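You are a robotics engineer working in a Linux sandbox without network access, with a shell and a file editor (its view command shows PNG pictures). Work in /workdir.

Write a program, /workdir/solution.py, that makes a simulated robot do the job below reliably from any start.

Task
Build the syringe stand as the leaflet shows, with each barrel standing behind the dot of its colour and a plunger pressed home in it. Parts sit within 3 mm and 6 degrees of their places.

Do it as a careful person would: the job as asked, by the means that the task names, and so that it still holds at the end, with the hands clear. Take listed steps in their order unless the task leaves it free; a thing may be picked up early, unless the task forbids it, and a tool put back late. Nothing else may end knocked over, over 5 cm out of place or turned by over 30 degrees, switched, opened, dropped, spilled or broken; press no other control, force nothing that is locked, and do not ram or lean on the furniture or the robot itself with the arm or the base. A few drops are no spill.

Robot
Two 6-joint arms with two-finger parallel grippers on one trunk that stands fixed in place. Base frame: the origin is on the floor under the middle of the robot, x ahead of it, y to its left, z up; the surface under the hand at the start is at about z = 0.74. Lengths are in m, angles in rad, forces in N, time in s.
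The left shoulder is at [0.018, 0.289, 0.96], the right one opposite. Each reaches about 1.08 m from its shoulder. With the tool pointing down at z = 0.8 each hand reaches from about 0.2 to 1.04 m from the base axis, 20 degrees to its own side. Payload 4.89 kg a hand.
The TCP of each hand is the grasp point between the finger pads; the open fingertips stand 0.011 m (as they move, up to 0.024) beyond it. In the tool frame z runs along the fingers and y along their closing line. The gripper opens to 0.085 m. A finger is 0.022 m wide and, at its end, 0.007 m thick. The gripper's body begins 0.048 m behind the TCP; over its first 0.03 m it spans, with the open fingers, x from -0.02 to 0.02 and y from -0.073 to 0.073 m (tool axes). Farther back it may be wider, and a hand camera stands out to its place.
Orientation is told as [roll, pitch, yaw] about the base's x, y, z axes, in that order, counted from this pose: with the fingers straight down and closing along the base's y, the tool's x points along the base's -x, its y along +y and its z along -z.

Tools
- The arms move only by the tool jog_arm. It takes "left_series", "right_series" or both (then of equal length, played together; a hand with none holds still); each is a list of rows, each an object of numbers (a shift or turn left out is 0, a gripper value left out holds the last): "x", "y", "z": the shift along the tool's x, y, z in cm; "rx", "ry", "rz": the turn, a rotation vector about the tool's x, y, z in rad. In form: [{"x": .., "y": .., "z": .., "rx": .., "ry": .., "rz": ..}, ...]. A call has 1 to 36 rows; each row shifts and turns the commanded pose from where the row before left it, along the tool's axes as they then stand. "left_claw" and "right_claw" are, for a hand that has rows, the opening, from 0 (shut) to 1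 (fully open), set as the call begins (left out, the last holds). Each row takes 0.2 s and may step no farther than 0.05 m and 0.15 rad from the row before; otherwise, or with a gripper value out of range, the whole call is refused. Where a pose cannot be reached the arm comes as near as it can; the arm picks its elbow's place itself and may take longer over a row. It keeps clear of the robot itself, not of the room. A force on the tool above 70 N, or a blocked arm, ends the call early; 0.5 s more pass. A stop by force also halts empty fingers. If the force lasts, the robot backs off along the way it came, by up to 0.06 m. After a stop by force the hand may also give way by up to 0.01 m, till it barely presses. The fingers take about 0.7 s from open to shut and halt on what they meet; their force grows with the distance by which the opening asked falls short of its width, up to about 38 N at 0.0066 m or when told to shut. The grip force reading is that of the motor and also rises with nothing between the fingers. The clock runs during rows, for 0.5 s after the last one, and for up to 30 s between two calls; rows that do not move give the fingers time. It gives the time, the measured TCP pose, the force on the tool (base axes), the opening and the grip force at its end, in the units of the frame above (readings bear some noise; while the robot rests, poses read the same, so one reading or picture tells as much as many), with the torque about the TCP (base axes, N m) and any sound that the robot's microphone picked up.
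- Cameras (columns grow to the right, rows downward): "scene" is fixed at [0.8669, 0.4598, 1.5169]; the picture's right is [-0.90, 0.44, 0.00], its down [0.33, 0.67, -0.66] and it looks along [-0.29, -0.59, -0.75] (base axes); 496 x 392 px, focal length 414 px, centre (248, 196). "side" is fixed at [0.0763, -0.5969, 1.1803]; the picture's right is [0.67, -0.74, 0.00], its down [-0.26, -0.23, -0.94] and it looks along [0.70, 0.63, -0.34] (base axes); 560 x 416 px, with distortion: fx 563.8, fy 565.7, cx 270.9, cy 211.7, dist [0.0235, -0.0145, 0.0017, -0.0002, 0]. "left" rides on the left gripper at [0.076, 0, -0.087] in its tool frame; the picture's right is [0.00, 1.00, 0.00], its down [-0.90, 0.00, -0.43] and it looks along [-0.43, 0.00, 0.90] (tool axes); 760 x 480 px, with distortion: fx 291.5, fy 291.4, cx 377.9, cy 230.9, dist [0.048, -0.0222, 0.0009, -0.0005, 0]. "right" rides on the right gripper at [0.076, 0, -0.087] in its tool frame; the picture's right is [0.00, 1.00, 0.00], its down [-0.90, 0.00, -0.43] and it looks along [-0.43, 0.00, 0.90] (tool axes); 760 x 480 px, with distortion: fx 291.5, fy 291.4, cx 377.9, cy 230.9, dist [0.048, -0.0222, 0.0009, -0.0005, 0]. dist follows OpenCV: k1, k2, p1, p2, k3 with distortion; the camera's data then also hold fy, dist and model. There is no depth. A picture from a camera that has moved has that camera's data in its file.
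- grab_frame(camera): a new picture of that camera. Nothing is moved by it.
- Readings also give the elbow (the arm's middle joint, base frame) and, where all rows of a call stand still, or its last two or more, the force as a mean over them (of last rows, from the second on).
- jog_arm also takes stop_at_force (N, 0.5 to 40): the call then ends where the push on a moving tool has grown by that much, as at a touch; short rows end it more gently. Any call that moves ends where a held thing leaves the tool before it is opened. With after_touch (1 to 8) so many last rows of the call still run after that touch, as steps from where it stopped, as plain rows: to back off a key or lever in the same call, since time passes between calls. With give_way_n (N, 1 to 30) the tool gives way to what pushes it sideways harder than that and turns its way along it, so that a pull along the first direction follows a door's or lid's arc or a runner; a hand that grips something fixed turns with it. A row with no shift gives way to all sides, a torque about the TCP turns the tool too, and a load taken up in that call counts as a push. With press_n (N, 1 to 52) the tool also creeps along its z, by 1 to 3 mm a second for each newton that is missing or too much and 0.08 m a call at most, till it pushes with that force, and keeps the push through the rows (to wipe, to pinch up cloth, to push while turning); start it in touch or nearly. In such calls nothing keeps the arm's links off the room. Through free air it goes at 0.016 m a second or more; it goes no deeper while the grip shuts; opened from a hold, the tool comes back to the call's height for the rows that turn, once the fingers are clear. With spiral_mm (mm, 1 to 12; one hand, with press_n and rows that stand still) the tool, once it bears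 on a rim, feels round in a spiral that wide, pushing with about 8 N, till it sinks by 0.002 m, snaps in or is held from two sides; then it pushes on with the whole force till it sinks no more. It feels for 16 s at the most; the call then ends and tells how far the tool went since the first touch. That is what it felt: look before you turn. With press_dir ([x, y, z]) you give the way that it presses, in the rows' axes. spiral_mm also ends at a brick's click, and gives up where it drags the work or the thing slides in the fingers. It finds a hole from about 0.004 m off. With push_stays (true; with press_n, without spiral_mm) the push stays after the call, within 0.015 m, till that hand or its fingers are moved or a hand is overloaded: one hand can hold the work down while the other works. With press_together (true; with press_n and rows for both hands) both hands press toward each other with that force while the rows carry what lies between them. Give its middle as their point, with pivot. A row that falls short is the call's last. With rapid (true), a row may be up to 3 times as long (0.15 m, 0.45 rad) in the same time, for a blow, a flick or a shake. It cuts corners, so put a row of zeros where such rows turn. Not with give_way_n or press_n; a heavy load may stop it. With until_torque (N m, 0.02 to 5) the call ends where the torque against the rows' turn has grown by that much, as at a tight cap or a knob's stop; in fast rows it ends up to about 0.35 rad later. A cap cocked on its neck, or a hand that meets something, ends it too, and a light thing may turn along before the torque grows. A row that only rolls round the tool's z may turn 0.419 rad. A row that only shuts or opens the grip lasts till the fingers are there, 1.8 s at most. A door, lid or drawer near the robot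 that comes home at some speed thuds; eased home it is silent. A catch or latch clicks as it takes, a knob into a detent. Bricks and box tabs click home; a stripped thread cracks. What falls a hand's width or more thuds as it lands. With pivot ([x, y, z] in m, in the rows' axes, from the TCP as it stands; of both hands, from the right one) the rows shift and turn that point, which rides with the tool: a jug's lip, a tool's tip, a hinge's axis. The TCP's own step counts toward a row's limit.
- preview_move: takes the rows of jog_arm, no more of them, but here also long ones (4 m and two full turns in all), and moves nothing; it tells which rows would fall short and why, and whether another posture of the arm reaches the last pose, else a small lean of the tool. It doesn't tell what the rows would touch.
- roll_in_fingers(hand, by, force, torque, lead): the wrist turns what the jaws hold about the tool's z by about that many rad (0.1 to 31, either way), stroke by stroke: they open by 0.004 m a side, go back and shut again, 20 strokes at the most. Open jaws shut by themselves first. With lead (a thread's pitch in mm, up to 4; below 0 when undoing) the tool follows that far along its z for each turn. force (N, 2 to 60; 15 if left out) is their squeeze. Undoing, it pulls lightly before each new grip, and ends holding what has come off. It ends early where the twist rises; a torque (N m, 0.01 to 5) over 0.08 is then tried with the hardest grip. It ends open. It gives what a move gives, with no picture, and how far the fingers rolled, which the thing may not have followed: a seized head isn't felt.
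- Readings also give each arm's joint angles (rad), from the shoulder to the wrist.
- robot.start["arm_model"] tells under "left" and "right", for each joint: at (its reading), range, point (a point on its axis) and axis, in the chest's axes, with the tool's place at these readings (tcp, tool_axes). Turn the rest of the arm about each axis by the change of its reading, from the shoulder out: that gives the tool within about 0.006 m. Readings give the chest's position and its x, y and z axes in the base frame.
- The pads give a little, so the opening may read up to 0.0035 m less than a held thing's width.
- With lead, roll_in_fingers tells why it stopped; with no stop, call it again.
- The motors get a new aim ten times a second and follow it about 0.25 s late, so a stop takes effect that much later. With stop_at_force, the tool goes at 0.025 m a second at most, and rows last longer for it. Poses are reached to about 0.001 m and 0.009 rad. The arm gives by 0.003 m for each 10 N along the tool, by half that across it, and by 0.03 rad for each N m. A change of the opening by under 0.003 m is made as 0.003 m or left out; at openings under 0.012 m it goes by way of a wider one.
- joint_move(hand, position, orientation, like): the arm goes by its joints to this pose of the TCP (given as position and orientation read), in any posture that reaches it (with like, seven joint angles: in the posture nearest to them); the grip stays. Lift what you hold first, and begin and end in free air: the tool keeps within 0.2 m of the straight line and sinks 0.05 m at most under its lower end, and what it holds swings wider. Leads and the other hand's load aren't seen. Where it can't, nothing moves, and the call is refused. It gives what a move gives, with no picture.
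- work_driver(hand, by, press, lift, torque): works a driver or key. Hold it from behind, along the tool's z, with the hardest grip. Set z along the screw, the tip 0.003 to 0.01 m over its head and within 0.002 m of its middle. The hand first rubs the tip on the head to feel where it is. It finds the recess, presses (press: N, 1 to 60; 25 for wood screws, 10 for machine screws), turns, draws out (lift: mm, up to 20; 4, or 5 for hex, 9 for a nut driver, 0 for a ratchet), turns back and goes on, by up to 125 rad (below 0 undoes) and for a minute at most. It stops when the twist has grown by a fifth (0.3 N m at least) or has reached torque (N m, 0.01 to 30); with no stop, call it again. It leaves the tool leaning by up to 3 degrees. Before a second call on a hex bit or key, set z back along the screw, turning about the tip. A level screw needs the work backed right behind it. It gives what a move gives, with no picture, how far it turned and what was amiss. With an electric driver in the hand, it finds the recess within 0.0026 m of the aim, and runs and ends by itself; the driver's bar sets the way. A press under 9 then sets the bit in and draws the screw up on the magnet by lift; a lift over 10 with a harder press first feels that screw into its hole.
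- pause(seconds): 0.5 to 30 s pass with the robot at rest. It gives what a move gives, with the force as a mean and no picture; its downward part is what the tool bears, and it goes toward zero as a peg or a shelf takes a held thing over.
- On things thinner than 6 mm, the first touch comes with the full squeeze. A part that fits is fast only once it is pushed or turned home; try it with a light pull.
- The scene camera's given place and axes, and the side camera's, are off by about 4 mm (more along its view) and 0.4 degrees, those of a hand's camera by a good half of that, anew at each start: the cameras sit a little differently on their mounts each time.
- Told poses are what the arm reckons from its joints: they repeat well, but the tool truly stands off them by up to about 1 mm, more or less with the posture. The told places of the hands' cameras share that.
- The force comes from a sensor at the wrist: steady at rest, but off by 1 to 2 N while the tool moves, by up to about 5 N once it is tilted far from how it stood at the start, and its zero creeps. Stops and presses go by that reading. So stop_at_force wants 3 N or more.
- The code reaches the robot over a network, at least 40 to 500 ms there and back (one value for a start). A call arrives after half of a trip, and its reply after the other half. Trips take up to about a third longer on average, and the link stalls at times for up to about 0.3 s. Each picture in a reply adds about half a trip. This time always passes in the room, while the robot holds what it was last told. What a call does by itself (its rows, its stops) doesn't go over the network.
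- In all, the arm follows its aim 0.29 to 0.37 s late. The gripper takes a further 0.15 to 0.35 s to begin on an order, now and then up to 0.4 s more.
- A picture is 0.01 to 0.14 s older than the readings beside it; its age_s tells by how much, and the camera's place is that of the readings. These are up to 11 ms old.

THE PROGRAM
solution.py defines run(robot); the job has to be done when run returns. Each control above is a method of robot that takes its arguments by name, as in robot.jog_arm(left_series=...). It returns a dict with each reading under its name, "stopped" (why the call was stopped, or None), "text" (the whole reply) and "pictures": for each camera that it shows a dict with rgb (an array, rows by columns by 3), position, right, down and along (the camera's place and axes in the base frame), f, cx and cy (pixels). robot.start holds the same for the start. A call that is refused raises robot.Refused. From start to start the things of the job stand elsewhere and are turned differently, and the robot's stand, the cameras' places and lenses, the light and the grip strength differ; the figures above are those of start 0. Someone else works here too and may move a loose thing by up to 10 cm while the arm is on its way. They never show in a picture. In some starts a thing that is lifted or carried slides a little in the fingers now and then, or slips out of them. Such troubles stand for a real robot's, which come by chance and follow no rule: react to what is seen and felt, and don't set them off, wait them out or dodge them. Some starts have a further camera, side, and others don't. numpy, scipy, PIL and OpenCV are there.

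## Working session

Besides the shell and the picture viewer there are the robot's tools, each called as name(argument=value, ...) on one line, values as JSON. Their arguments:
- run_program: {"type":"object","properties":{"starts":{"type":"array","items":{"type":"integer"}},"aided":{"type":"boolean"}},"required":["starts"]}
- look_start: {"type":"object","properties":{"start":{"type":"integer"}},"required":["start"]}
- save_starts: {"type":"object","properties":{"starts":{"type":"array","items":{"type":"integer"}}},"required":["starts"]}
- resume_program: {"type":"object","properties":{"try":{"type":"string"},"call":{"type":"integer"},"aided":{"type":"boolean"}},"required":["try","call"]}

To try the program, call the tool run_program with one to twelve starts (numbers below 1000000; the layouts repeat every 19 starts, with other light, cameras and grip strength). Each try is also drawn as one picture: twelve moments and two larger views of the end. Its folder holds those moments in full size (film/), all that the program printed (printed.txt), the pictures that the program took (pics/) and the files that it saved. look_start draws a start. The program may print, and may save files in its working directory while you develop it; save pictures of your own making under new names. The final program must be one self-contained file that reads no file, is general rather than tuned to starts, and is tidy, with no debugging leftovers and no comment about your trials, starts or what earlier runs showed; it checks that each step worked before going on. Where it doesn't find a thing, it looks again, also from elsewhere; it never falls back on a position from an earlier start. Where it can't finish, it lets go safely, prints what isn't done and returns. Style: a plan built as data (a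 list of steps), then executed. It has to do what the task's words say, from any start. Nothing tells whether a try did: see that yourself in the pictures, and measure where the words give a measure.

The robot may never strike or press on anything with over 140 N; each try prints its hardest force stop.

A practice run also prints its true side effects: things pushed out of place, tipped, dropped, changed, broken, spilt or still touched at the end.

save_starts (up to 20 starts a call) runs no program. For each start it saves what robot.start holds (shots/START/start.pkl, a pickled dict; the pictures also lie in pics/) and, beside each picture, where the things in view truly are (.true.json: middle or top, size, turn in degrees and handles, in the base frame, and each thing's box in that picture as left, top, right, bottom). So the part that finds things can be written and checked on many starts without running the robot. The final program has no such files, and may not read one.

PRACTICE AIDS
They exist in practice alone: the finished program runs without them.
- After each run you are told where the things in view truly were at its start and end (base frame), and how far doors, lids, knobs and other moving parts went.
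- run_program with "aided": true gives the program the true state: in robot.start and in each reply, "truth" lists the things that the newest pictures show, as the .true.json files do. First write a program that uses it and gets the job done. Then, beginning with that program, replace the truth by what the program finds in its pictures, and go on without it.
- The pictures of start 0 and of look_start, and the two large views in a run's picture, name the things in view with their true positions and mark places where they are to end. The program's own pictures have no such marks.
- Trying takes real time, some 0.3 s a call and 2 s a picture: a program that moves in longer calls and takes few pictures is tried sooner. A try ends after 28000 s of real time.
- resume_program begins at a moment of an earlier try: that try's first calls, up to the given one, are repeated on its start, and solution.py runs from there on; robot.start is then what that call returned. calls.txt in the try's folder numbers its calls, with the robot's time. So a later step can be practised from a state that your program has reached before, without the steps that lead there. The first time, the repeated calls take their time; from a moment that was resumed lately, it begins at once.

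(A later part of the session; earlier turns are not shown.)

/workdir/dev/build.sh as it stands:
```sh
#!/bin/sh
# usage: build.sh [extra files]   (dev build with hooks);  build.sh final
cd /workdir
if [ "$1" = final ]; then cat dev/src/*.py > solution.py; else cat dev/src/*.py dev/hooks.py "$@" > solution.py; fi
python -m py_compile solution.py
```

run_program(starts=[5000,5001,5002,5003,5004,5005,5006,5007,5008,5009,5010,5011])

```text
start 5000: the program ran to its end; ended at 947 s after 355 calls; force stops 0; side effects: none; picture: runs/047_start5000/film.png
truly, at the start (base frame, m): syringe stand base middle [0.814, 0.091, 0.758], turned -94.0 degrees; stand post middle [0.59, 0.345, 0.797], turned -103.0 degrees; stand post middle [0.719, -0.157, 0.797], turned -62.0 degrees; stand rail middle [0.655, 0.088, 0.757], turned -114.0 degrees; syringe barrel middle [0.779, -0.154, 0.805], turned 28.0 degrees; syringe barrel middle [0.697, 0.347, 0.805], turned -103.0 degrees; syringe barrel middle [0.8, -0.086, 0.805], turned -62.0 degrees; syringe barrel middle [0.637, 0.309, 0.805], turned -13.0 degrees; syringe plunger middle [0.823, -0.131, 0.794], turned -62.0 degrees; syringe plunger middle [0.686, 0.298, 0.794], turned -103.0 degrees; syringe plunger middle [0.755, -0.11, 0.794], turned -62.0 degrees; syringe plunger middle [0.648, 0.358, 0.794], turned -103.0 degrees; drying block middle [0.641, 0.334, 0.758], turned -103.0 degrees; rail rest middle [0.655, 0.088, 0.746], turned -114.0 degrees; drying block middle [0.765, -0.133, 0.758], turned -62.0 degrees
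truly, at the end (base frame, m): syringe stand base middle [0.815, 0.091, 0.758], turned -94.0 degrees; stand post middle [0.833, 0.202, 0.797], turned -108.0 degrees; stand post middle [0.816, -0.021, 0.797], turned -109.0 degrees; stand rail middle [0.824, 0.09, 0.823], turned 86.0 degrees; syringe barrel middle [0.83, 0.159, 0.805], turned 87.0 degrees; syringe barrel middle [0.826, 0.113, 0.805], turned -97.0 degrees; syringe barrel middle [0.822, 0.067, 0.805], turned -96.0 degrees; syringe barrel middle [0.819, 0.022, 0.805], turned -96.0 degrees; syringe plunger middle [0.819, 0.022, 0.83], turned -40.0 degrees; syringe plunger middle [0.83, 0.159, 0.83], turned -116.0 degrees; syringe plunger middle [0.822, 0.067, 0.83], turned -38.0 degrees; syringe plunger middle [0.826, 0.113, 0.83], turned -123.0 degrees; drying block middle [0.641, 0.334, 0.758], turned -103.0 degrees
The stand is built.

start 5001: the program ran to its end; ended at 1051 s after 425 calls; force stops 0; side effects: none; picture: runs/047_start5001/film.png
truly, at the start (base frame, m): syringe stand base middle [0.836, 0.006, 0.758], turned -69.0 degrees; stand post middle [0.761, 0.269, 0.797], turned -91.0 degrees; stand post middle [0.813, -0.277, 0.797], turned -76.0 degrees; stand rail middle [0.677, 0.007, 0.757], turned -96.0 degrees; syringe barrel middle [0.871, -0.288, 0.805], turned 14.0 degrees; syringe barrel middle [0.866, 0.292, 0.805], turned -91.0 degrees; syringe barrel middle [0.907, -0.227, 0.805], turned -76.0 degrees; syringe barrel middle [0.815, 0.243, 0.805], turned -1.0 degrees; syringe plunger middle [0.92, -0.276, 0.794], turned -76.0 degrees; syringe plunger middle [0.865, 0.242, 0.794], turned -91.0 degrees; syringe plunger middle [0.859, -0.24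, 0.794], turned -76.0 degrees; syringe plunger middle [0.816, 0.293, 0.794], turned -91.0 degrees; drying block middle [0.863, -0.264, 0.758], turned -76.0 degrees; drying block middle [0.813, 0.268, 0.758], turned -91.0 degrees; rail rest middle [0.677, 0.007, 0.746], turned -96.0 degrees
truly, at the end (base frame, m): syringe stand base middle [0.836, 0.006, 0.758], turned -69.0 degrees; stand post middle [0.805, 0.115, 0.797], turned -99.0 degrees; stand post middle [0.885, -0.095, 0.797], turned -70.0 degrees; stand rail middle [0.845, 0.01, 0.823], turned -69.0 degrees; syringe barrel middle [0.821, 0.075, 0.805], turned -68.0 degrees; syringe barrel middle [0.837, 0.031, 0.805], turned -69.0 degrees; syringe barrel middle [0.853, -0.011, 0.805], turned -70.0 degrees; syringe barrel middle [0.87, -0.054, 0.805], turned -69.0 degrees; syringe plunger middle [0.87, -0.054, 0.83], turned -54.0 degrees; syringe plunger middle [0.821, 0.075, 0.83], turned -94.0 degrees; syringe plunger middle [0.853, -0.011, 0.83], turned -56.0 degrees; syringe plunger middle [0.837, 0.031, 0.83], turned -94.0 degrees
The stand is built.

start 5002: the program ran to its end; ended at 995 s after 367 calls; force stops 0; side effects: none; picture: runs/047_start5002/film.png
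truly, at the start (base frame, m): syringe stand base middle [0.705, 0.078, 0.758], turned -86.0 degrees; stand post middle [0.624, 0.308, 0.797], turned -78.0 degrees; stand post middle [0.694, -0.155, 0.797], turned -103.0 degrees; stand rail middle [0.593, 0.05, 0.757], turned -96.0 degrees; syringe barrel middle [0.741, -0.191, 0.805], turned -13.0 degrees; syringe barrel middle [0.72, 0.355, 0.805], turned -78.0 degrees; syringe barrel middle [0.801, -0.154, 0.805], turned -103.0 degrees; syringe barrel middle [0.682, 0.296, 0.805], turned 12.0 degrees; syringe plunger middle [0.79, -0.202, 0.794], turned -103.0 degrees; syringe plunger middle [0.731, 0.306, 0.794], turned -78.0 degrees; syringe plunger middle [0.753, -0.142, 0.794], turned -103.0 degrees; syringe plunger middle [0.671, 0.344, 0.794], turned -78.0 degrees; drying block middle [0.745, -0.166, 0.758], turned -103.0 degrees; rail rest middle [0.593, 0.05, 0.746], turned -96.0 degrees; drying block middle [0.674, 0.32, 0.758], turned -78.0 degrees
truly, at the end (base frame, m): syringe stand base middle [0.705, 0.078, 0.758], turned -86.0 degrees; stand post middle [0.708, 0.19, 0.797], turned -101.0 degrees; stand post middle [0.722, -0.034, 0.797], turned -118.0 degrees; stand rail middle [0.715, 0.078, 0.823], turned -86.0 degrees; syringe barrel middle [0.711, 0.147, 0.805], turned 93.0 degrees; syringe barrel middle [0.714, 0.101, 0.805], turned -86.0 degrees; syringe barrel middle [0.717, 0.055, 0.805], turned -85.0 degrees; syringe barrel middle [0.72, 0.01, 0.805], turned -86.0 degrees; syringe plunger middle [0.72, 0.01, 0.83], turned -97.0 degrees; syringe plunger middle [0.711, 0.147, 0.83], turned -96.0 degrees; syringe plunger middle [0.717, 0.055, 0.83], turned -107.0 degrees; syringe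 plunger middle [0.714, 0.101, 0.83], turned -61.0 degrees; drying block middle [0.674, 0.32, 0.758], turned -78.0 degrees
The stand is built.

start 5003: the program ran to its end; ended at 1019 s after 386 calls; force stops 0; side effects: none; picture: runs/047_start5003/film.png
truly, at the start (base frame, m): syringe stand base middle [0.668, -0.072, 0.758], turned 90.0 degrees; stand post middle [0.588, 0.169, 0.797], turned -103.0 degrees; stand post middle [0.6, -0.351, 0.797], turned -71.0 degrees; stand rail middle [0.509, -0.057, 0.757], turned -84.0 degrees; syringe barrel middle [0.659, -0.356, 0.805], turned 19.0 degrees; syringe barrel middle [0.695, 0.17, 0.805], turned -103.0 degrees; syringe barrel middle [0.689, -0.293, 0.805], turned -71.0 degrees; syringe barrel middle [0.635, 0.133, 0.805], turned -13.0 degrees; syringe plunger middle [0.706, -0.34, 0.794], turned -71.0 degrees; syringe plunger middle [0.684, 0.122, 0.794], turned -103.0 degrees; syringe plunger middle [0.642, -0.309, 0.794], turned -71.0 degrees; syringe plunger middle [0.646, 0.181, 0.794], turned -103.0 degrees; drying block middle [0.639, 0.157, 0.758], turned -103.0 degrees; drying block middle [0.649, -0.334, 0.758], turned -71.0 degrees; rail rest middle [0.509, -0.057, 0.746], turned -84.0 degrees
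truly, at the end (base frame, m): syringe stand base middle [0.668, -0.072, 0.758], turned 90.0 degrees; stand post middle [0.659, 0.04, 0.797], turned -105.0 degrees; stand post middle [0.658, -0.184, 0.797], turned -61.0 degrees; stand rail middle [0.658, -0.072, 0.823], turned -90.0 degrees; syringe barrel middle [0.658, -0.141, 0.805], turned 92.0 degrees; syringe barrel middle [0.658, -0.095, 0.805], turned -89.0 degrees; syringe barrel middle [0.658, -0.049, 0.805], turned -90.0 degrees; syringe barrel middle [0.658, -0.003, 0.805], turned -89.0 degrees; syringe plunger middle [0.658, -0.141, 0.83], turned -79.0 degrees; syringe plunger middle [0.658, -0.003, 0.83], turned -111.0 degrees; syringe plunger middle [0.658, -0.095, 0.83], turned -50.0 degrees; syringe plunger middle [0.658, -0.049, 0.83], turned -113.0 degrees; drying block middle [0.649, -0.334, 0.758], turned -71.0 degrees; drying block middle [0.639, 0.158, 0.758], turned -103.0 degrees
The stand is built.

start 5004: the program ran to its end; ended at 1572 s after 515 calls; force stops 0; side effects: none; picture: runs/047_start5004/film.png
truly, at the start (base frame, m): syringe stand base middle [0.752, 0.032, 0.758], turned -75.0 degrees; stand post middle [0.633, 0.26, 0.797], turned -65.0 degrees; stand post middle [0.668, -0.187, 0.797], turned -112.0 degrees; stand rail middle [0.579, 0.046, 0.757], turned -120.0 degrees; syringe barrel middle [0.709, -0.23, 0.805], turned -22.0 degrees; syringe barrel middle [0.718, 0.326, 0.805], turned -65.0 degrees; syringe barrel middle [0.774, -0.202, 0.805], turned -112.0 degrees; syringe barrel middle [0.693, 0.259, 0.805], turned 25.0 degrees; syringe plunger middle [0.755, -0.248, 0.794], turned -112.0 degrees; syringe plunger middle [0.738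, 0.28, 0.794], turned -65.0 degrees; syringe plunger middle [0.727, -0.184, 0.794], turned -112.0 degrees; syringe plunger middle [0.672, 0.305, 0.794], turned -65.0 degrees; drying block middle [0.681, 0.281, 0.758], turned -65.0 degrees; drying block middle [0.716, -0.206, 0.758], turned -112.0 degrees; rail rest middle [0.579, 0.046, 0.746], turned -120.0 degrees
truly, at the end (base frame, m): syringe stand base middle [0.752, 0.032, 0.758], turned -75.0 degrees; stand post middle [0.734, 0.143, 0.797], turned -73.0 degrees; stand post middle [0.789, -0.074, 0.797], turned -106.0 degrees; stand rail middle [0.761, 0.035, 0.823], turned -76.0 degrees; syringe barrel middle [0.744, 0.102, 0.805], turned -72.0 degrees; syringe barrel middle [0.755, 0.057, 0.805], turned -76.0 degrees; syringe barrel middle [0.767, 0.013, 0.805], turned -75.0 degrees; syringe barrel middle [0.779, -0.032, 0.805], turned 105.0 degrees; syringe plunger middle [0.779, -0.032, 0.83], turned -93.0 degrees; syringe plunger middle [0.744, 0.102, 0.83], turned -89.0 degrees; syringe plunger middle [0.767, 0.013, 0.83], turned -99.0 degrees; syringe plunger middle [0.755, 0.057, 0.83], turned -90.0 degrees; drying block middle [0.681, 0.281, 0.758], turned -66.0 degrees
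Setback while trying to build in the blue barrel: the blue barrel has slipped out.
Setback while trying to build in the blue barrel: no grip on the blue barrel has room.
Setback while trying to build in the blue barrel: no grip on the blue barrel has room.
Setback while trying to build in the blue barrel: the blue barrel is not where it was.
Setback while trying to build in the blue barrel: the blue barrel has slipped out.
Setback while trying to build in the blue barrel: no grip on the blue barrel has room.
The stand is built.

start 5005: the program ran to its end; ended at 1046 s after 403 calls; force stops 0; side effects: none; picture: runs/047_start5005/film.png
truly, at the start (base frame, m): syringe stand base middle [0.658, 0.07, 0.758], turned -81.0 degrees; stand post middle [0.621, 0.293, 0.797], turned -98.0 degrees; stand post middle [0.551, -0.238, 0.797], turned -66.0 degrees; stand rail middle [0.53, 0.061, 0.757], turned -83.0 degrees; syringe barrel middle [0.611, -0.239, 0.805], turned 24.0 degrees; syringe barrel middle [0.728, 0.303, 0.805], turned -98.0 degrees; syringe barrel middle [0.636, -0.173, 0.805], turned -66.0 degrees; syringe barrel middle [0.671, 0.261, 0.805], turned -8.0 degrees; syringe plunger middle [0.656, -0.218, 0.794], turned -66.0 degrees; syringe plunger middle [0.721, 0.254, 0.794], turned -98.0 degrees; syringe plunger middle [0.59, -0.193, 0.794], turned -66.0 degrees; syringe plunger middle [0.678, 0.31, 0.794], turned -98.0 degrees; drying block middle [0.599, -0.217, 0.758], turned -66.0 degrees; drying block middle [0.673, 0.286, 0.758], turned -98.0 degrees; rail rest middle [0.53, 0.061, 0.746], turned -83.0 degrees
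truly, at the end (base frame, m): syringe stand base middle [0.658, 0.07, 0.758], turned -81.0 degrees; stand post middle [0.65, 0.182, 0.797], turned -96.0 degrees; stand post middle [0.685, -0.039, 0.797], turned -51.0 degrees; stand rail middle [0.668, 0.072, 0.823], turned -81.0 degrees; syringe barrel middle [0.657, 0.14, 0.805], turned 100.0 degrees; syringe barrel middle [0.664, 0.095, 0.805], turned -81.0 degrees; syringe barrel middle [0.671, 0.049, 0.805], turned -81.0 degrees; syringe barrel middle [0.679, 0.004, 0.805], turned -80.0 degrees; syringe plunger middle [0.679, 0.004, 0.83], turned -51.0 degrees; syringe plunger middle [0.657, 0.14, 0.83], turned -100.0 degrees; syringe plunger middle [0.671, 0.049, 0.83], turned -62.0 degrees; syringe plunger middle [0.664, 0.095, 0.83], turned -113.0 degrees; drying block middle [0.599, -0.217, 0.758], turned -66.0 degrees; drying block middle [0.673, 0.286, 0.758], turned -98.0 degrees
The stand is built.

start 5006: the program ran to its end; ended at 1122 s after 392 calls; force stops 0; side effects: none; picture: runs/047_start5006/film.png
truly, at the start (base frame, m): syringe stand base middle [0.89, -0.096, 0.758], turned 88.0 degrees; stand post middle [0.739, 0.142, 0.797], turned -78.0 degrees; stand post middle [0.731, -0.364, 0.797], turned -56.0 degrees; stand rail middle [0.742, -0.054, 0.757], turned -69.0 degrees; syringe barrel middle [0.79, -0.355, 0.805], turned 34.0 degrees; syringe barrel middle [0.835, 0.187, 0.805], turned -78.0 degrees; syringe barrel middle [0.804, -0.286, 0.805], turned -56.0 degrees; syringe barrel middle [0.796, 0.128, 0.805], turned 12.0 degrees; syringe plunger middle [0.831, -0.327, 0.794], turned -56.0 degrees; syringe plunger middle [0.845, 0.138, 0.794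], turned -78.0 degrees; syringe plunger middle [0.762, -0.314, 0.794], turned -56.0 degrees; syringe plunger middle [0.786, 0.177, 0.794], turned -78.0 degrees; drying block middle [0.774, -0.336, 0.758], turned -56.0 degrees; drying block middle [0.789, 0.152, 0.758], turned -78.0 degrees; rail rest middle [0.742, -0.054, 0.746], turned -69.0 degrees
truly, at the end (base frame, m): syringe stand base middle [0.89, -0.096, 0.758], turned 88.0 degrees; stand post middle [0.883, 0.016, 0.797], turned -77.0 degrees; stand post middle [0.877, -0.208, 0.797], turned -45.0 degrees; stand rail middle [0.88, -0.096, 0.823], turned 89.0 degrees; syringe barrel middle [0.878, -0.165, 0.805], turned 88.0 degrees; syringe barrel middle [0.879, -0.119, 0.805], turned -92.0 degrees; syringe barrel middle [0.881, -0.073, 0.805], turned -91.0 degrees; syringe barrel middle [0.882, -0.027, 0.805], turned -93.0 degrees; syringe plunger middle [0.878, -0.165, 0.83], turned -89.0 degrees; syringe plunger middle [0.882, -0.027, 0.83], turned -80.0 degrees; syringe plunger middle [0.879, -0.119, 0.83], turned -72.0 degrees; syringe plunger middle [0.881, -0.073, 0.83], turned -72.0 degrees
Setback while trying to build in the plunger: the plunger has slipped out.
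The stand is built.

start 5007: the program ran to its end; ended at 958 s after 337 calls; force stops 0; side effects: none; picture: runs/047_start5007/film.png
truly, at the start (base frame, m): syringe stand base middle [0.771, -0.027, 0.758], turned -89.0 degrees; stand post middle [0.771, 0.216, 0.797], turned -81.0 degrees; stand post middle [0.671, -0.28, 0.797], turned -92.0 degrees; stand rail middle [0.645, 0.048, 0.757], turned -88.0 degrees; syringe barrel middle [0.724, -0.307, 0.805], turned -2.0 degrees; syringe barrel middle [0.869, 0.258, 0.805], turned -81.0 degrees; syringe barrel middle [0.776, -0.258, 0.805], turned -92.0 degrees; syringe barrel middle [0.828, 0.2, 0.805], turned 9.0 degrees; syringe plunger middle [0.774, -0.308, 0.794], turned -92.0 degrees; syringe plunger middle [0.877, 0.208, 0.794], turned -81.0 degrees; syringe plunger middle [0.726, -0.257, 0.794], turned -92.0 degrees; syringe plunger middle [0.82, 0.249, 0.794], turned -81.0 degrees; drying block middle [0.723, -0.282, 0.758], turned -92.0 degrees; rail rest middle [0.645, 0.048, 0.746], turned -88.0 degrees; drying block middle [0.822, 0.224, 0.758], turned -81.0 degrees
truly, at the end (base frame, m): syringe stand base middle [0.771, -0.027, 0.758], turned -89.0 degrees; stand post middle [0.779, 0.085, 0.797], turned -104.0 degrees; stand post middle [0.784, -0.139, 0.797], turned -89.0 degrees; stand rail middle [0.782, -0.027, 0.823], turned -88.0 degrees; syringe barrel middle [0.779, 0.042, 0.805], turned 92.0 degrees; syringe barrel middle [0.781, -0.004, 0.805], turned -88.0 degrees; syringe barrel middle [0.782, -0.05, 0.805], turned -87.0 degrees; syringe barrel middle [0.783, -0.096, 0.805], turned -88.0 degrees; syringe plunger middle [0.783, -0.096, 0.83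], turned -99.0 degrees; syringe plunger middle [0.779, 0.042, 0.83], turned -64.0 degrees; syringe plunger middle [0.782, -0.05, 0.83], turned -108.0 degrees; syringe plunger middle [0.781, -0.004, 0.83], turned -94.0 degrees
The stand is built.

start 5008: the program ran to its end; ended at 925 s after 367 calls; force stops 0; side effects: none; picture: runs/047_start5008/film.png
truly, at the start (base frame, m): syringe stand base middle [0.874, -0.035, 0.758], turned -89.0 degrees; stand post middle [0.784, 0.208, 0.797], turned -106.0 degrees; stand post middle [0.74, -0.257, 0.797], turned -112.0 degrees; stand rail middle [0.669, -0.004, 0.757], turned -75.0 degrees; syringe barrel middle [0.781, -0.3, 0.805], turned -22.0 degrees; syringe barrel middle [0.891, 0.205, 0.805], turned -106.0 degrees; syringe barrel middle [0.846, -0.273, 0.805], turned -112.0 degrees; syringe barrel middle [0.829, 0.17, 0.805], turned -16.0 degrees; syringe plunger middle [0.827, -0.319, 0.794], turned -112.0 degrees; syringe plunger middle [0.877, 0.156, 0.794], turned -106.0 degrees; syringe plunger middle [0.799, -0.254, 0.794], turned -112.0 degrees; syringe plunger middle [0.842, 0.218, 0.794], turned -106.0 degrees; drying block middle [0.834, 0.194, 0.758], turned -106.0 degrees; drying block middle [0.788, -0.277, 0.758], turned -112.0 degrees; rail rest middle [0.669, -0.004, 0.746], turned -75.0 degrees
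truly, at the end (base frame, m): syringe stand base middle [0.874, -0.035, 0.758], turned -89.0 degrees; stand post middle [0.882, 0.078, 0.797], turned -104.0 degrees; stand post middle [0.887, -0.146, 0.797], turned -120.0 degrees; stand rail middle [0.884, -0.035, 0.823], turned -89.0 degrees; syringe barrel middle [0.883, 0.034, 0.805], turned -89.0 degrees; syringe barrel middle [0.884, -0.011, 0.805], turned -88.0 degrees; syringe barrel middle [0.885, -0.057, 0.805], turned -88.0 degrees; syringe barrel middle [0.886, -0.103, 0.805], turned -89.0 degrees; syringe plunger middle [0.886, -0.103, 0.83], turned -105.0 degrees; syringe plunger middle [0.883, 0.034, 0.83], turned -101.0 degrees; syringe plunger middle [0.885, -0.057, 0.83], turned -93.0 degrees; syringe plunger middle [0.884, -0.011, 0.83], turned -124.0 degrees
The stand is built.

start 5009: the program ran to its end; ended at 979 s after 370 calls; force stops 0; side effects: none; picture: runs/047_start5009/film.png
truly, at the start (base frame, m): syringe stand base middle [0.921, 0.019, 0.758], turned -84.0 degrees; stand post middle [0.822, 0.278, 0.797], turned -97.0 degrees; stand post middle [0.819, -0.25, 0.797], turned -92.0 degrees; stand rail middle [0.767, -0.037, 0.757], turned -62.0 degrees; syringe barrel middle [0.872, -0.276, 0.805], turned -2.0 degrees; syringe barrel middle [0.928, 0.29, 0.805], turned -97.0 degrees; syringe barrel middle [0.923, -0.228, 0.805], turned -92.0 degrees; syringe barrel middle [0.872, 0.246, 0.805], turned -7.0 degrees; syringe plunger middle [0.922, -0.278, 0.794], turned -92.0 degrees; syringe plunger middle [0.922, 0.24, 0.794], turned -97.0 degrees; syringe plunger middle [0.873, -0.226, 0.794], turned -92.0 degrees; syringe plunger middle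 [0.879, 0.296, 0.794], turned -97.0 degrees; rail rest middle [0.767, -0.037, 0.746], turned -62.0 degrees
truly, at the end (base frame, m): syringe stand base middle [0.921, 0.019, 0.758], turned -84.0 degrees; stand post middle [0.919, 0.131, 0.797], turned -99.0 degrees; stand post middle [0.943, -0.092, 0.797], turned -84.0 degrees; stand rail middle [0.93, 0.02, 0.823], turned -84.0 degrees; syringe barrel middle [0.923, 0.088, 0.805], turned -84.0 degrees; syringe barrel middle [0.928, 0.043, 0.805], turned -83.0 degrees; syringe barrel middle [0.933, -0.003, 0.805], turned -83.0 degrees; syringe barrel middle [0.938, -0.049, 0.805], turned -83.0 degrees; syringe plunger middle [0.938, -0.049, 0.83], turned -104.0 degrees; syringe plunger middle [0.923, 0.088, 0.83], turned -99.0 degrees; syringe plunger middle [0.933, -0.003, 0.83], turned -116.0 degrees; syringe plunger middle [0.928, 0.043, 0.83], turned -105.0 degrees
The stand is built.

start 5010: the program ran to its end; ended at 893 s after 383 calls; force stops 0; side effects: none; picture: runs/047_start5010/film.png
truly, at the start (base frame, m): syringe stand base middle [0.906, 0.068, 0.758], turned -64.0 degrees; stand post middle [0.805, 0.33, 0.797], turned -119.0 degrees; stand post middle [0.818, -0.157, 0.797], turned -91.0 degrees; stand rail middle [0.716, 0.047, 0.757], turned -98.0 degrees; syringe barrel middle [0.871, -0.183, 0.805], turned -1.0 degrees; syringe barrel middle [0.908, 0.301, 0.805], turned -119.0 degrees; syringe barrel middle [0.922, -0.133, 0.805], turned -91.0 degrees; syringe barrel middle [0.84, 0.282, 0.805], turned -29.0 degrees; syringe plunger middle [0.921, -0.183, 0.794], turned -91.0 degrees; syringe plunger middle [0.884, 0.257, 0.794], turned -119.0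 degrees; syringe plunger middle [0.872, -0.133, 0.794], turned -91.0 degrees; syringe plunger middle [0.865, 0.325, 0.794], turned -119.0 degrees; rail rest middle [0.716, 0.047, 0.746], turned -98.0 degrees; drying block middle [0.87, -0.158, 0.758], turned -91.0 degrees; drying block middle [0.851, 0.304, 0.758], turned -119.0 degrees
truly, at the end (base frame, m): syringe stand base middle [0.906, 0.068, 0.758], turned -64.0 degrees; stand post middle [0.866, 0.173, 0.797], turned -125.0 degrees; stand post middle [0.964, -0.028, 0.797], turned -79.0 degrees; stand rail middle [0.915, 0.072, 0.823], turned -64.0 degrees; syringe barrel middle [0.884, 0.134, 0.805], turned -63.0 degrees; syringe barrel middle [0.905, 0.093, 0.805], turned -63.0 degrees; syringe barrel middle [0.925, 0.051, 0.805], turned -66.0 degrees; syringe barrel middle [0.945, 0.011, 0.805], turned -66.0 degrees; syringe plunger middle [0.945, 0.011, 0.83], turned -93.0 degrees; syringe plunger middle [0.884, 0.134, 0.83], turned -134.0 degrees; syringe plunger middle [0.925, 0.051, 0.83], turned -105.0 degrees; syringe plunger middle [0.905, 0.093, 0.83], turned -130.0 degrees
The stand is built.

start 5011: the program ran to its end; ended at 1094 s after 411 calls; force stops 0; side effects: none; picture: runs/047_start5011/film.png
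truly, at the start (base frame, m): syringe stand base middle [0.788, 0.1, 0.758], turned -93.0 degrees; stand post middle [0.637, 0.366, 0.797], turned -94.0 degrees; stand post middle [0.707, -0.122, 0.797], turned -91.0 degrees; stand rail middle [0.636, 0.09, 0.757], turned -113.0 degrees; syringe barrel middle [0.76, -0.148, 0.805], turned -1.0 degrees; syringe barrel middle [0.742, 0.384, 0.805], turned -94.0 degrees; syringe barrel middle [0.811, -0.099, 0.805], turned -91.0 degrees; syringe barrel middle [0.689, 0.338, 0.805], turned -4.0 degrees; syringe plunger middle [0.81, -0.149, 0.794], turned -91.0 degrees; syringe plunger middle [0.739, 0.334, 0.794], turned -94.0 degrees; syringe plunger middle [0.761, -0.098, 0.794], turned -91.0 degrees; syringe plunger middle [0.692, 0.388, 0.794], turned -94.0 degrees; drying block middle [0.688, 0.363, 0.758], turned -94.0 degrees; drying block middle [0.759, -0.123, 0.758], turned -91.0 degrees; rail rest middle [0.636, 0.09, 0.746], turned -113.0 degrees
truly, at the end (base frame, m): syringe stand base middle [0.788, 0.1, 0.758], turned -93.0 degrees; stand post middle [0.804, 0.212, 0.797], turned -93.0 degrees; stand post middle [0.792, -0.012, 0.797], turned -78.0 degrees; stand rail middle [0.798, 0.1, 0.823], turned 87.0 degrees; syringe barrel middle [0.801, 0.169, 0.805], turned 88.0 degrees; syringe barrel middle [0.799, 0.123, 0.805], turned -95.0 degrees; syringe barrel middle [0.797, 0.077, 0.805], turned -93.0 degrees; syringe barrel middle [0.795, 0.031, 0.805], turned -93.0 degrees; syringe plunger middle [0.795, 0.031, 0.83], turned -102.0 degrees; syringe plunger middle [0.801, 0.169, 0.83], turned -105.0 degrees; syringe plunger middle [0.797, 0.077, 0.83], turned -128.0 degrees; syringe plunger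 middle [0.799, 0.123, 0.83], turned -107.0 degrees; drying block middle [0.688, 0.363, 0.758], turned -94.0 degrees
The stand is built.
```

```bash
cd /workdir; ls runs/047_start5004 runs/047_start5004/film; ls runs/047_start5004/pics | grep png | tr '\n' ' '; cat runs/047_start5004/printed.txt; cat > /tmp/ends.py <<'E'
import sys,glob,cv2,numpy as np,os
ims=[]
for d in sorted(glob.glob(f'/workdir/runs/{sys.argv[1]}_*')):
    p=sorted(glob.glob(d+'/pics/*.png'))
    p=[x for x in p if 'left' in x or 'right' in x][-2]
    im=cv2.imread(p)[20:340,130:630].copy(); cv2.putText(im,d.split('start')[1],(5,25),0,.8,(0,0,0),4); cv2.putText(im,d.split('start')[1],(5,25),0,.8,(255,255,255),2); ims.append(im)
while len(ims)%3: ims.append(0*ims[0])
cv2.imwrite('/workdir/view/a.png',np.vstack([np.hstack(ims[i:i+3]) for i in range(0,len(ims),3)]))
E
python /tmp/ends.py 047
```

```text
runs/047_start5004:
calls.txt
film
film.png
pics
printed.txt
solution.py

runs/047_start5004/film:
00_0s.png
01_75s.png
02_125s.png
03_164s.png
04_234s.png
05_332s.png
06_502s.png
07_697s.png
08_995s.png
09_1170s.png
10_1375s.png
11_1572s.png
000_left.png 000_right.png 000_scene.png 000_side.png 005_left.png 007_right.png 010_left.png 012_right.png 015_left.png 017_left.png 020_left.png 023_left.png 025_left.png 030_right.png 033_right.png 036_right.png 039_right.png 041_right.png 045_right.png 049_right.png 057_right.png 058_left.png 062_right.png 063_left.png 065_right.png 066_left.png 070_right.png 071_left.png 076_left.png 080_left.png 089_left.png 090_right.png 094_left.png 095_right.png 098_left.png 099_right.png 103_left.png 104_right.png 109_right.png 112_right.png 121_right.png 122_left.png 126_right.png 127_left.png 129_right.png 130_left.png 134_right.png 135_left.png 140_left.png 143_left.png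 152_left.png 154_right.png 157_left.png 159_right.png 162_left.png 164_left.png 167_left.png 169_left.png 171_left.png 173_left.png 178_left.png 180_right.png 182_left.png 184_right.png 187_left.png 189_left.png 191_left.png 193_left.png 196_left.png 198_left.png 202_right.png 206_right.png 212_right.png 213_left.png 217_right.png 218_left.png 222_right.png 223_left.png 228_left.png 231_left.png 239_left.png 240_right.png 243_left.png 244_right.png 248_left.png 249_right.png 254_right.png 257_right.png 265_right.png 266_left.png 269_right.png 270_left.png 274_right.png 275_left.png 281_left.png 283_right.png 285_left.png 287_right.png 289_left.png 291_left.png 294_left.png 296_left.png 298_left.png 300_left.png 303_left.png 307_left.png 312_left.png 314_right.png 316_left.png 318_right.png 321_left.png 323_left.png 326_left.png 328_left.png 330_left.png 332_left.png 335_left.png 338_left.png 347_left.png 349_right.png 351_left.png 353_right.png 356_left.png 358_left.png 361_left.png 363_left.png 367_left.png 369_right.png 371_left.png 373_right.png 376_left.png 378_left.png 381_left.png 384_left.png 393_left.png 394_right.png 397_left.png 398_right.png 402_left.png 403_right.png 406_left.png 408_left.png 411_left.png 413_left.png 422_left.png 424_left.png 427_left.png 429_left.png 437_left.png 439_left.png 444_right.png 447_right.png 453_right.png 454_left.png 457_right.png 458_left.png 462_right.png 463_left.png 466_right.png 470_right.png 475_right.png 476_left.png 479_right.png 480_left.png 484_right.png 485_left.png 489_left.png 492_left.png 500_left.png 501_right.png 504_left.png 505_right.png 509_left.png 510_right.png 513_left.png 516_left.png 521_left.png 522_right.png 526_left.png 527_right.png 531_left.png 532_right.png 534_left.png 542_right.png 549_left.png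 557_left.png 565_left.png 567_left.png Setback while trying to build in the blue barrel: the blue barrel has slipped out.
Setback while trying to build in the blue barrel: no grip on the blue barrel has room.
Setback while trying to build in the blue barrel: no grip on the blue barrel has room.
Setback while trying to build in the blue barrel: the blue barrel is not where it was.
Setback while trying to build in the blue barrel: the blue barrel has slipped out.
Setback while trying to build in the blue barrel: no grip on the blue barrel has room.
The stand is built.
```

View /workdir/view/a.png

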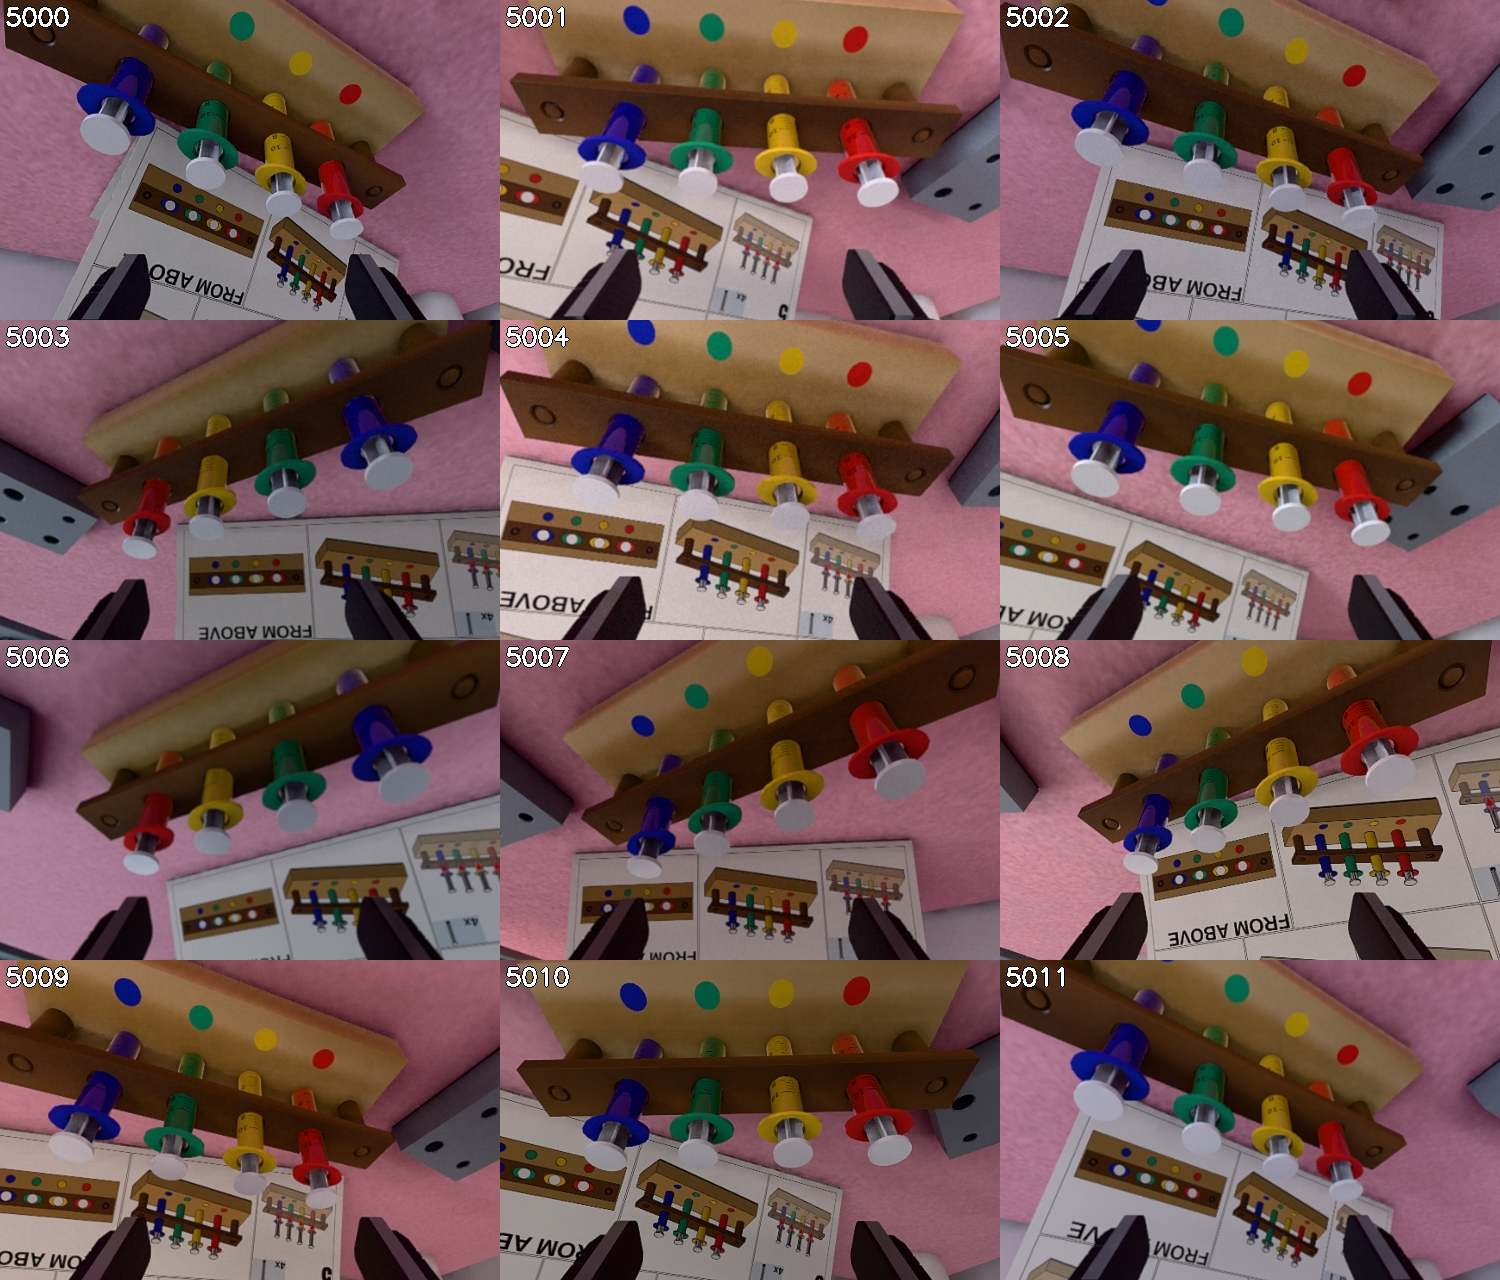

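View /workdir/runs/047_start5004/film.png

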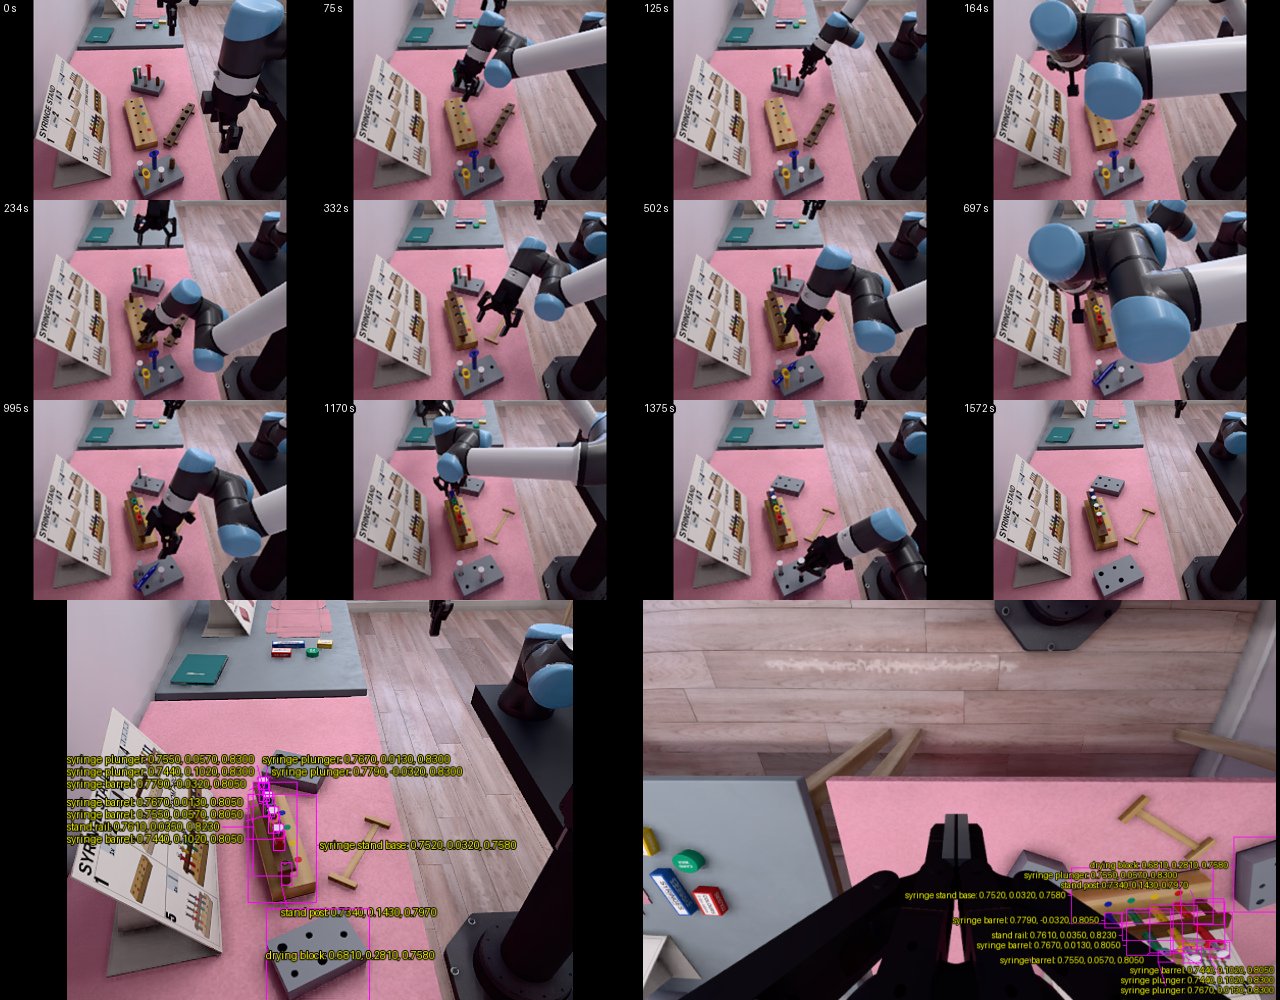

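```bash
cd /workdir; cp solution.py dev/final_047.py; python - <<'E'
import cv2,glob,numpy as np
ims=[]
for s in (5003,5006):
    im=cv2.imread(sorted(glob.glob(f'runs/047_start{s}/film/*.png'))[-1]); h,w=im.shape[:2]
    ims.append(cv2.resize(im[h//4:h*3//4+20,w//5:w*4//5],(750,520),interpolation=cv2.INTER_CUBIC))
b=[cv2.resize(cv2.imread(f'runs/047_start5004/pics/{n}_left.png'),(500,316)) for n in (162,164,171,303,307,321)]
cv2.imwrite('view/a.png',np.vstack([np.hstack(ims),np.hstack(b[:3]),np.hstack(b[3:])]))
E
dev/build.sh; grep -H 'slipped' runs/0[34]*/log.txt | cut -c1-120; grep -H -B1 'slipped' runs/0[34]*/log.txt | grep 'left the tool' | sed 's/the held thing.*measured one//' | cut -c1-150
```

```text
runs/044_start3102/log.txt: 820.9 343 !!!! build_in the plunger has slipped out fits [0.79 0.87 0.87]
runs/044_start3108/log.txt: 824.6 331 !!!! build_in the plunger has slipped out fits [0.75 0.81 0.95]
runs/044_start3102/log.txt- 820.9 343       * 6 (left hand):   [-0.6, 2.4, 0.6] [0.7223, 0.3074, 0.8738]
runs/044_start3108/log.txt- 824.6 331       * 5 (left hand):   [2.6, -1.8, -1.1] [0.8664, 0.1603, 0.8748]
```

View /workdir/view/a.png

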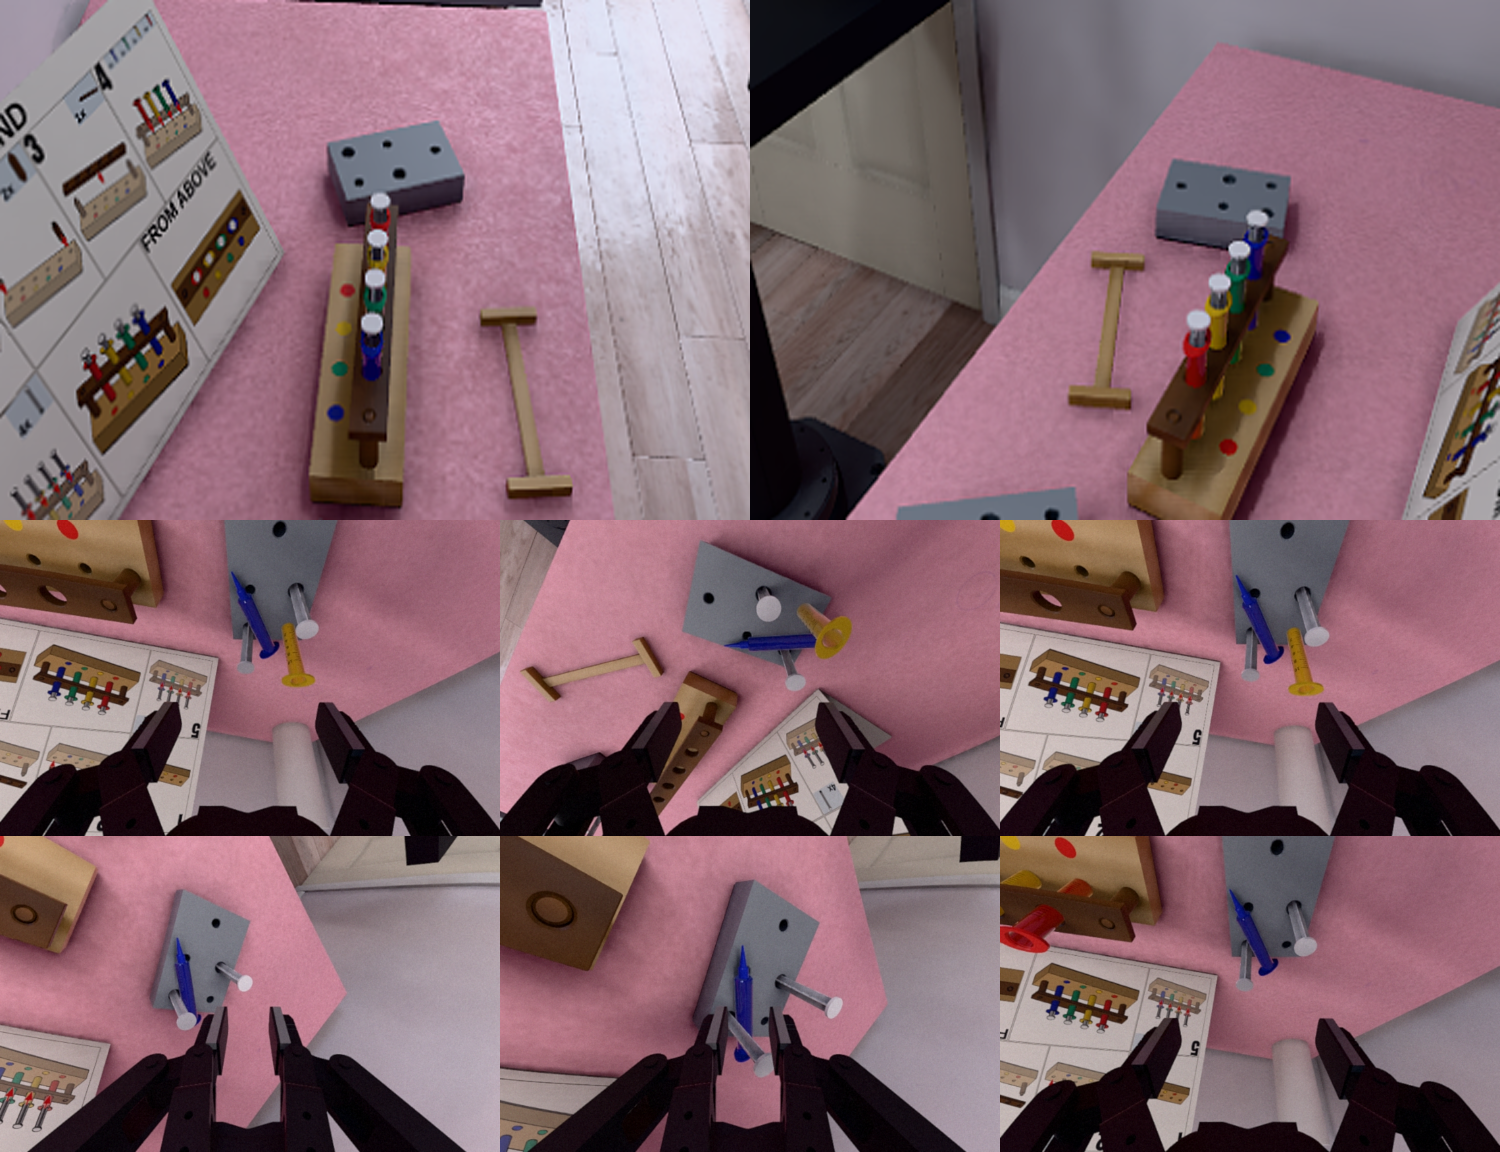

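run_program(starts=[5004], aided=true)

```text
start 5004: the program ran to its end; ended at 1018 s after 363 calls; force stops 0; side effects: none; picture: runs/048_start5004/film.png
truly, at the start (base frame, m): syringe stand base middle [0.752, 0.032, 0.758], turned -75.0 degrees; stand post middle [0.633, 0.26, 0.797], turned -65.0 degrees; stand post middle [0.668, -0.187, 0.797], turned -112.0 degrees; stand rail middle [0.579, 0.046, 0.757], turned -120.0 degrees; syringe barrel middle [0.709, -0.23, 0.805], turned -22.0 degrees; syringe barrel middle [0.718, 0.326, 0.805], turned -65.0 degrees; syringe barrel middle [0.774, -0.202, 0.805], turned -112.0 degrees; syringe barrel middle [0.693, 0.259, 0.805], turned 25.0 degrees; syringe plunger middle [0.755, -0.248, 0.794], turned -112.0 degrees; syringe plunger middle [0.738, 0.28, 0.794], turned -65.0 degrees; syringe plunger middle [0.727, -0.184, 0.794], turned -112.0 degrees; syringe plunger middle [0.672, 0.305, 0.794], turned -65.0 degrees; drying block middle [0.681, 0.281, 0.758], turned -65.0 degrees; drying block middle [0.716, -0.206, 0.758], turned -112.0 degrees; rail rest middle [0.579, 0.046, 0.746], turned -120.0 degrees
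truly, at the end (base frame, m): syringe stand base middle [0.752, 0.032, 0.758], turned -75.0 degrees; stand post middle [0.733, 0.143, 0.797], turned -75.0 degrees; stand post middle [0.789, -0.074, 0.797], turned -107.0 degrees; stand rail middle [0.761, 0.035, 0.823], turned -75.0 degrees; syringe barrel middle [0.744, 0.101, 0.805], turned -75.0 degrees; syringe barrel middle [0.755, 0.057, 0.805], turned -75.0 degrees; syringe barrel middle [0.767, 0.013, 0.805], turned -76.0 degrees; syringe barrel middle [0.779, -0.032, 0.805], turned -76.0 degrees; syringe plunger middle [0.779, -0.032, 0.83], turned -103.0 degrees; syringe plunger middle [0.744, 0.101, 0.83], turned -103.0 degrees; syringe plunger middle [0.767, 0.013, 0.83], turned -98.0 degrees; syringe plunger middle [0.755, 0.057, 0.83], turned -93.0 degrees; drying block middle [0.681, 0.282, 0.758], turned -65.0 degrees
The stand is built.
VERDICT True po0.5 po1.7 ra0.8 ba0.6/0 ba0.9/0 ba1.0/-1 ba0.7/-1 pl0.4 pl0.8 pl0.9 pl0.6
```

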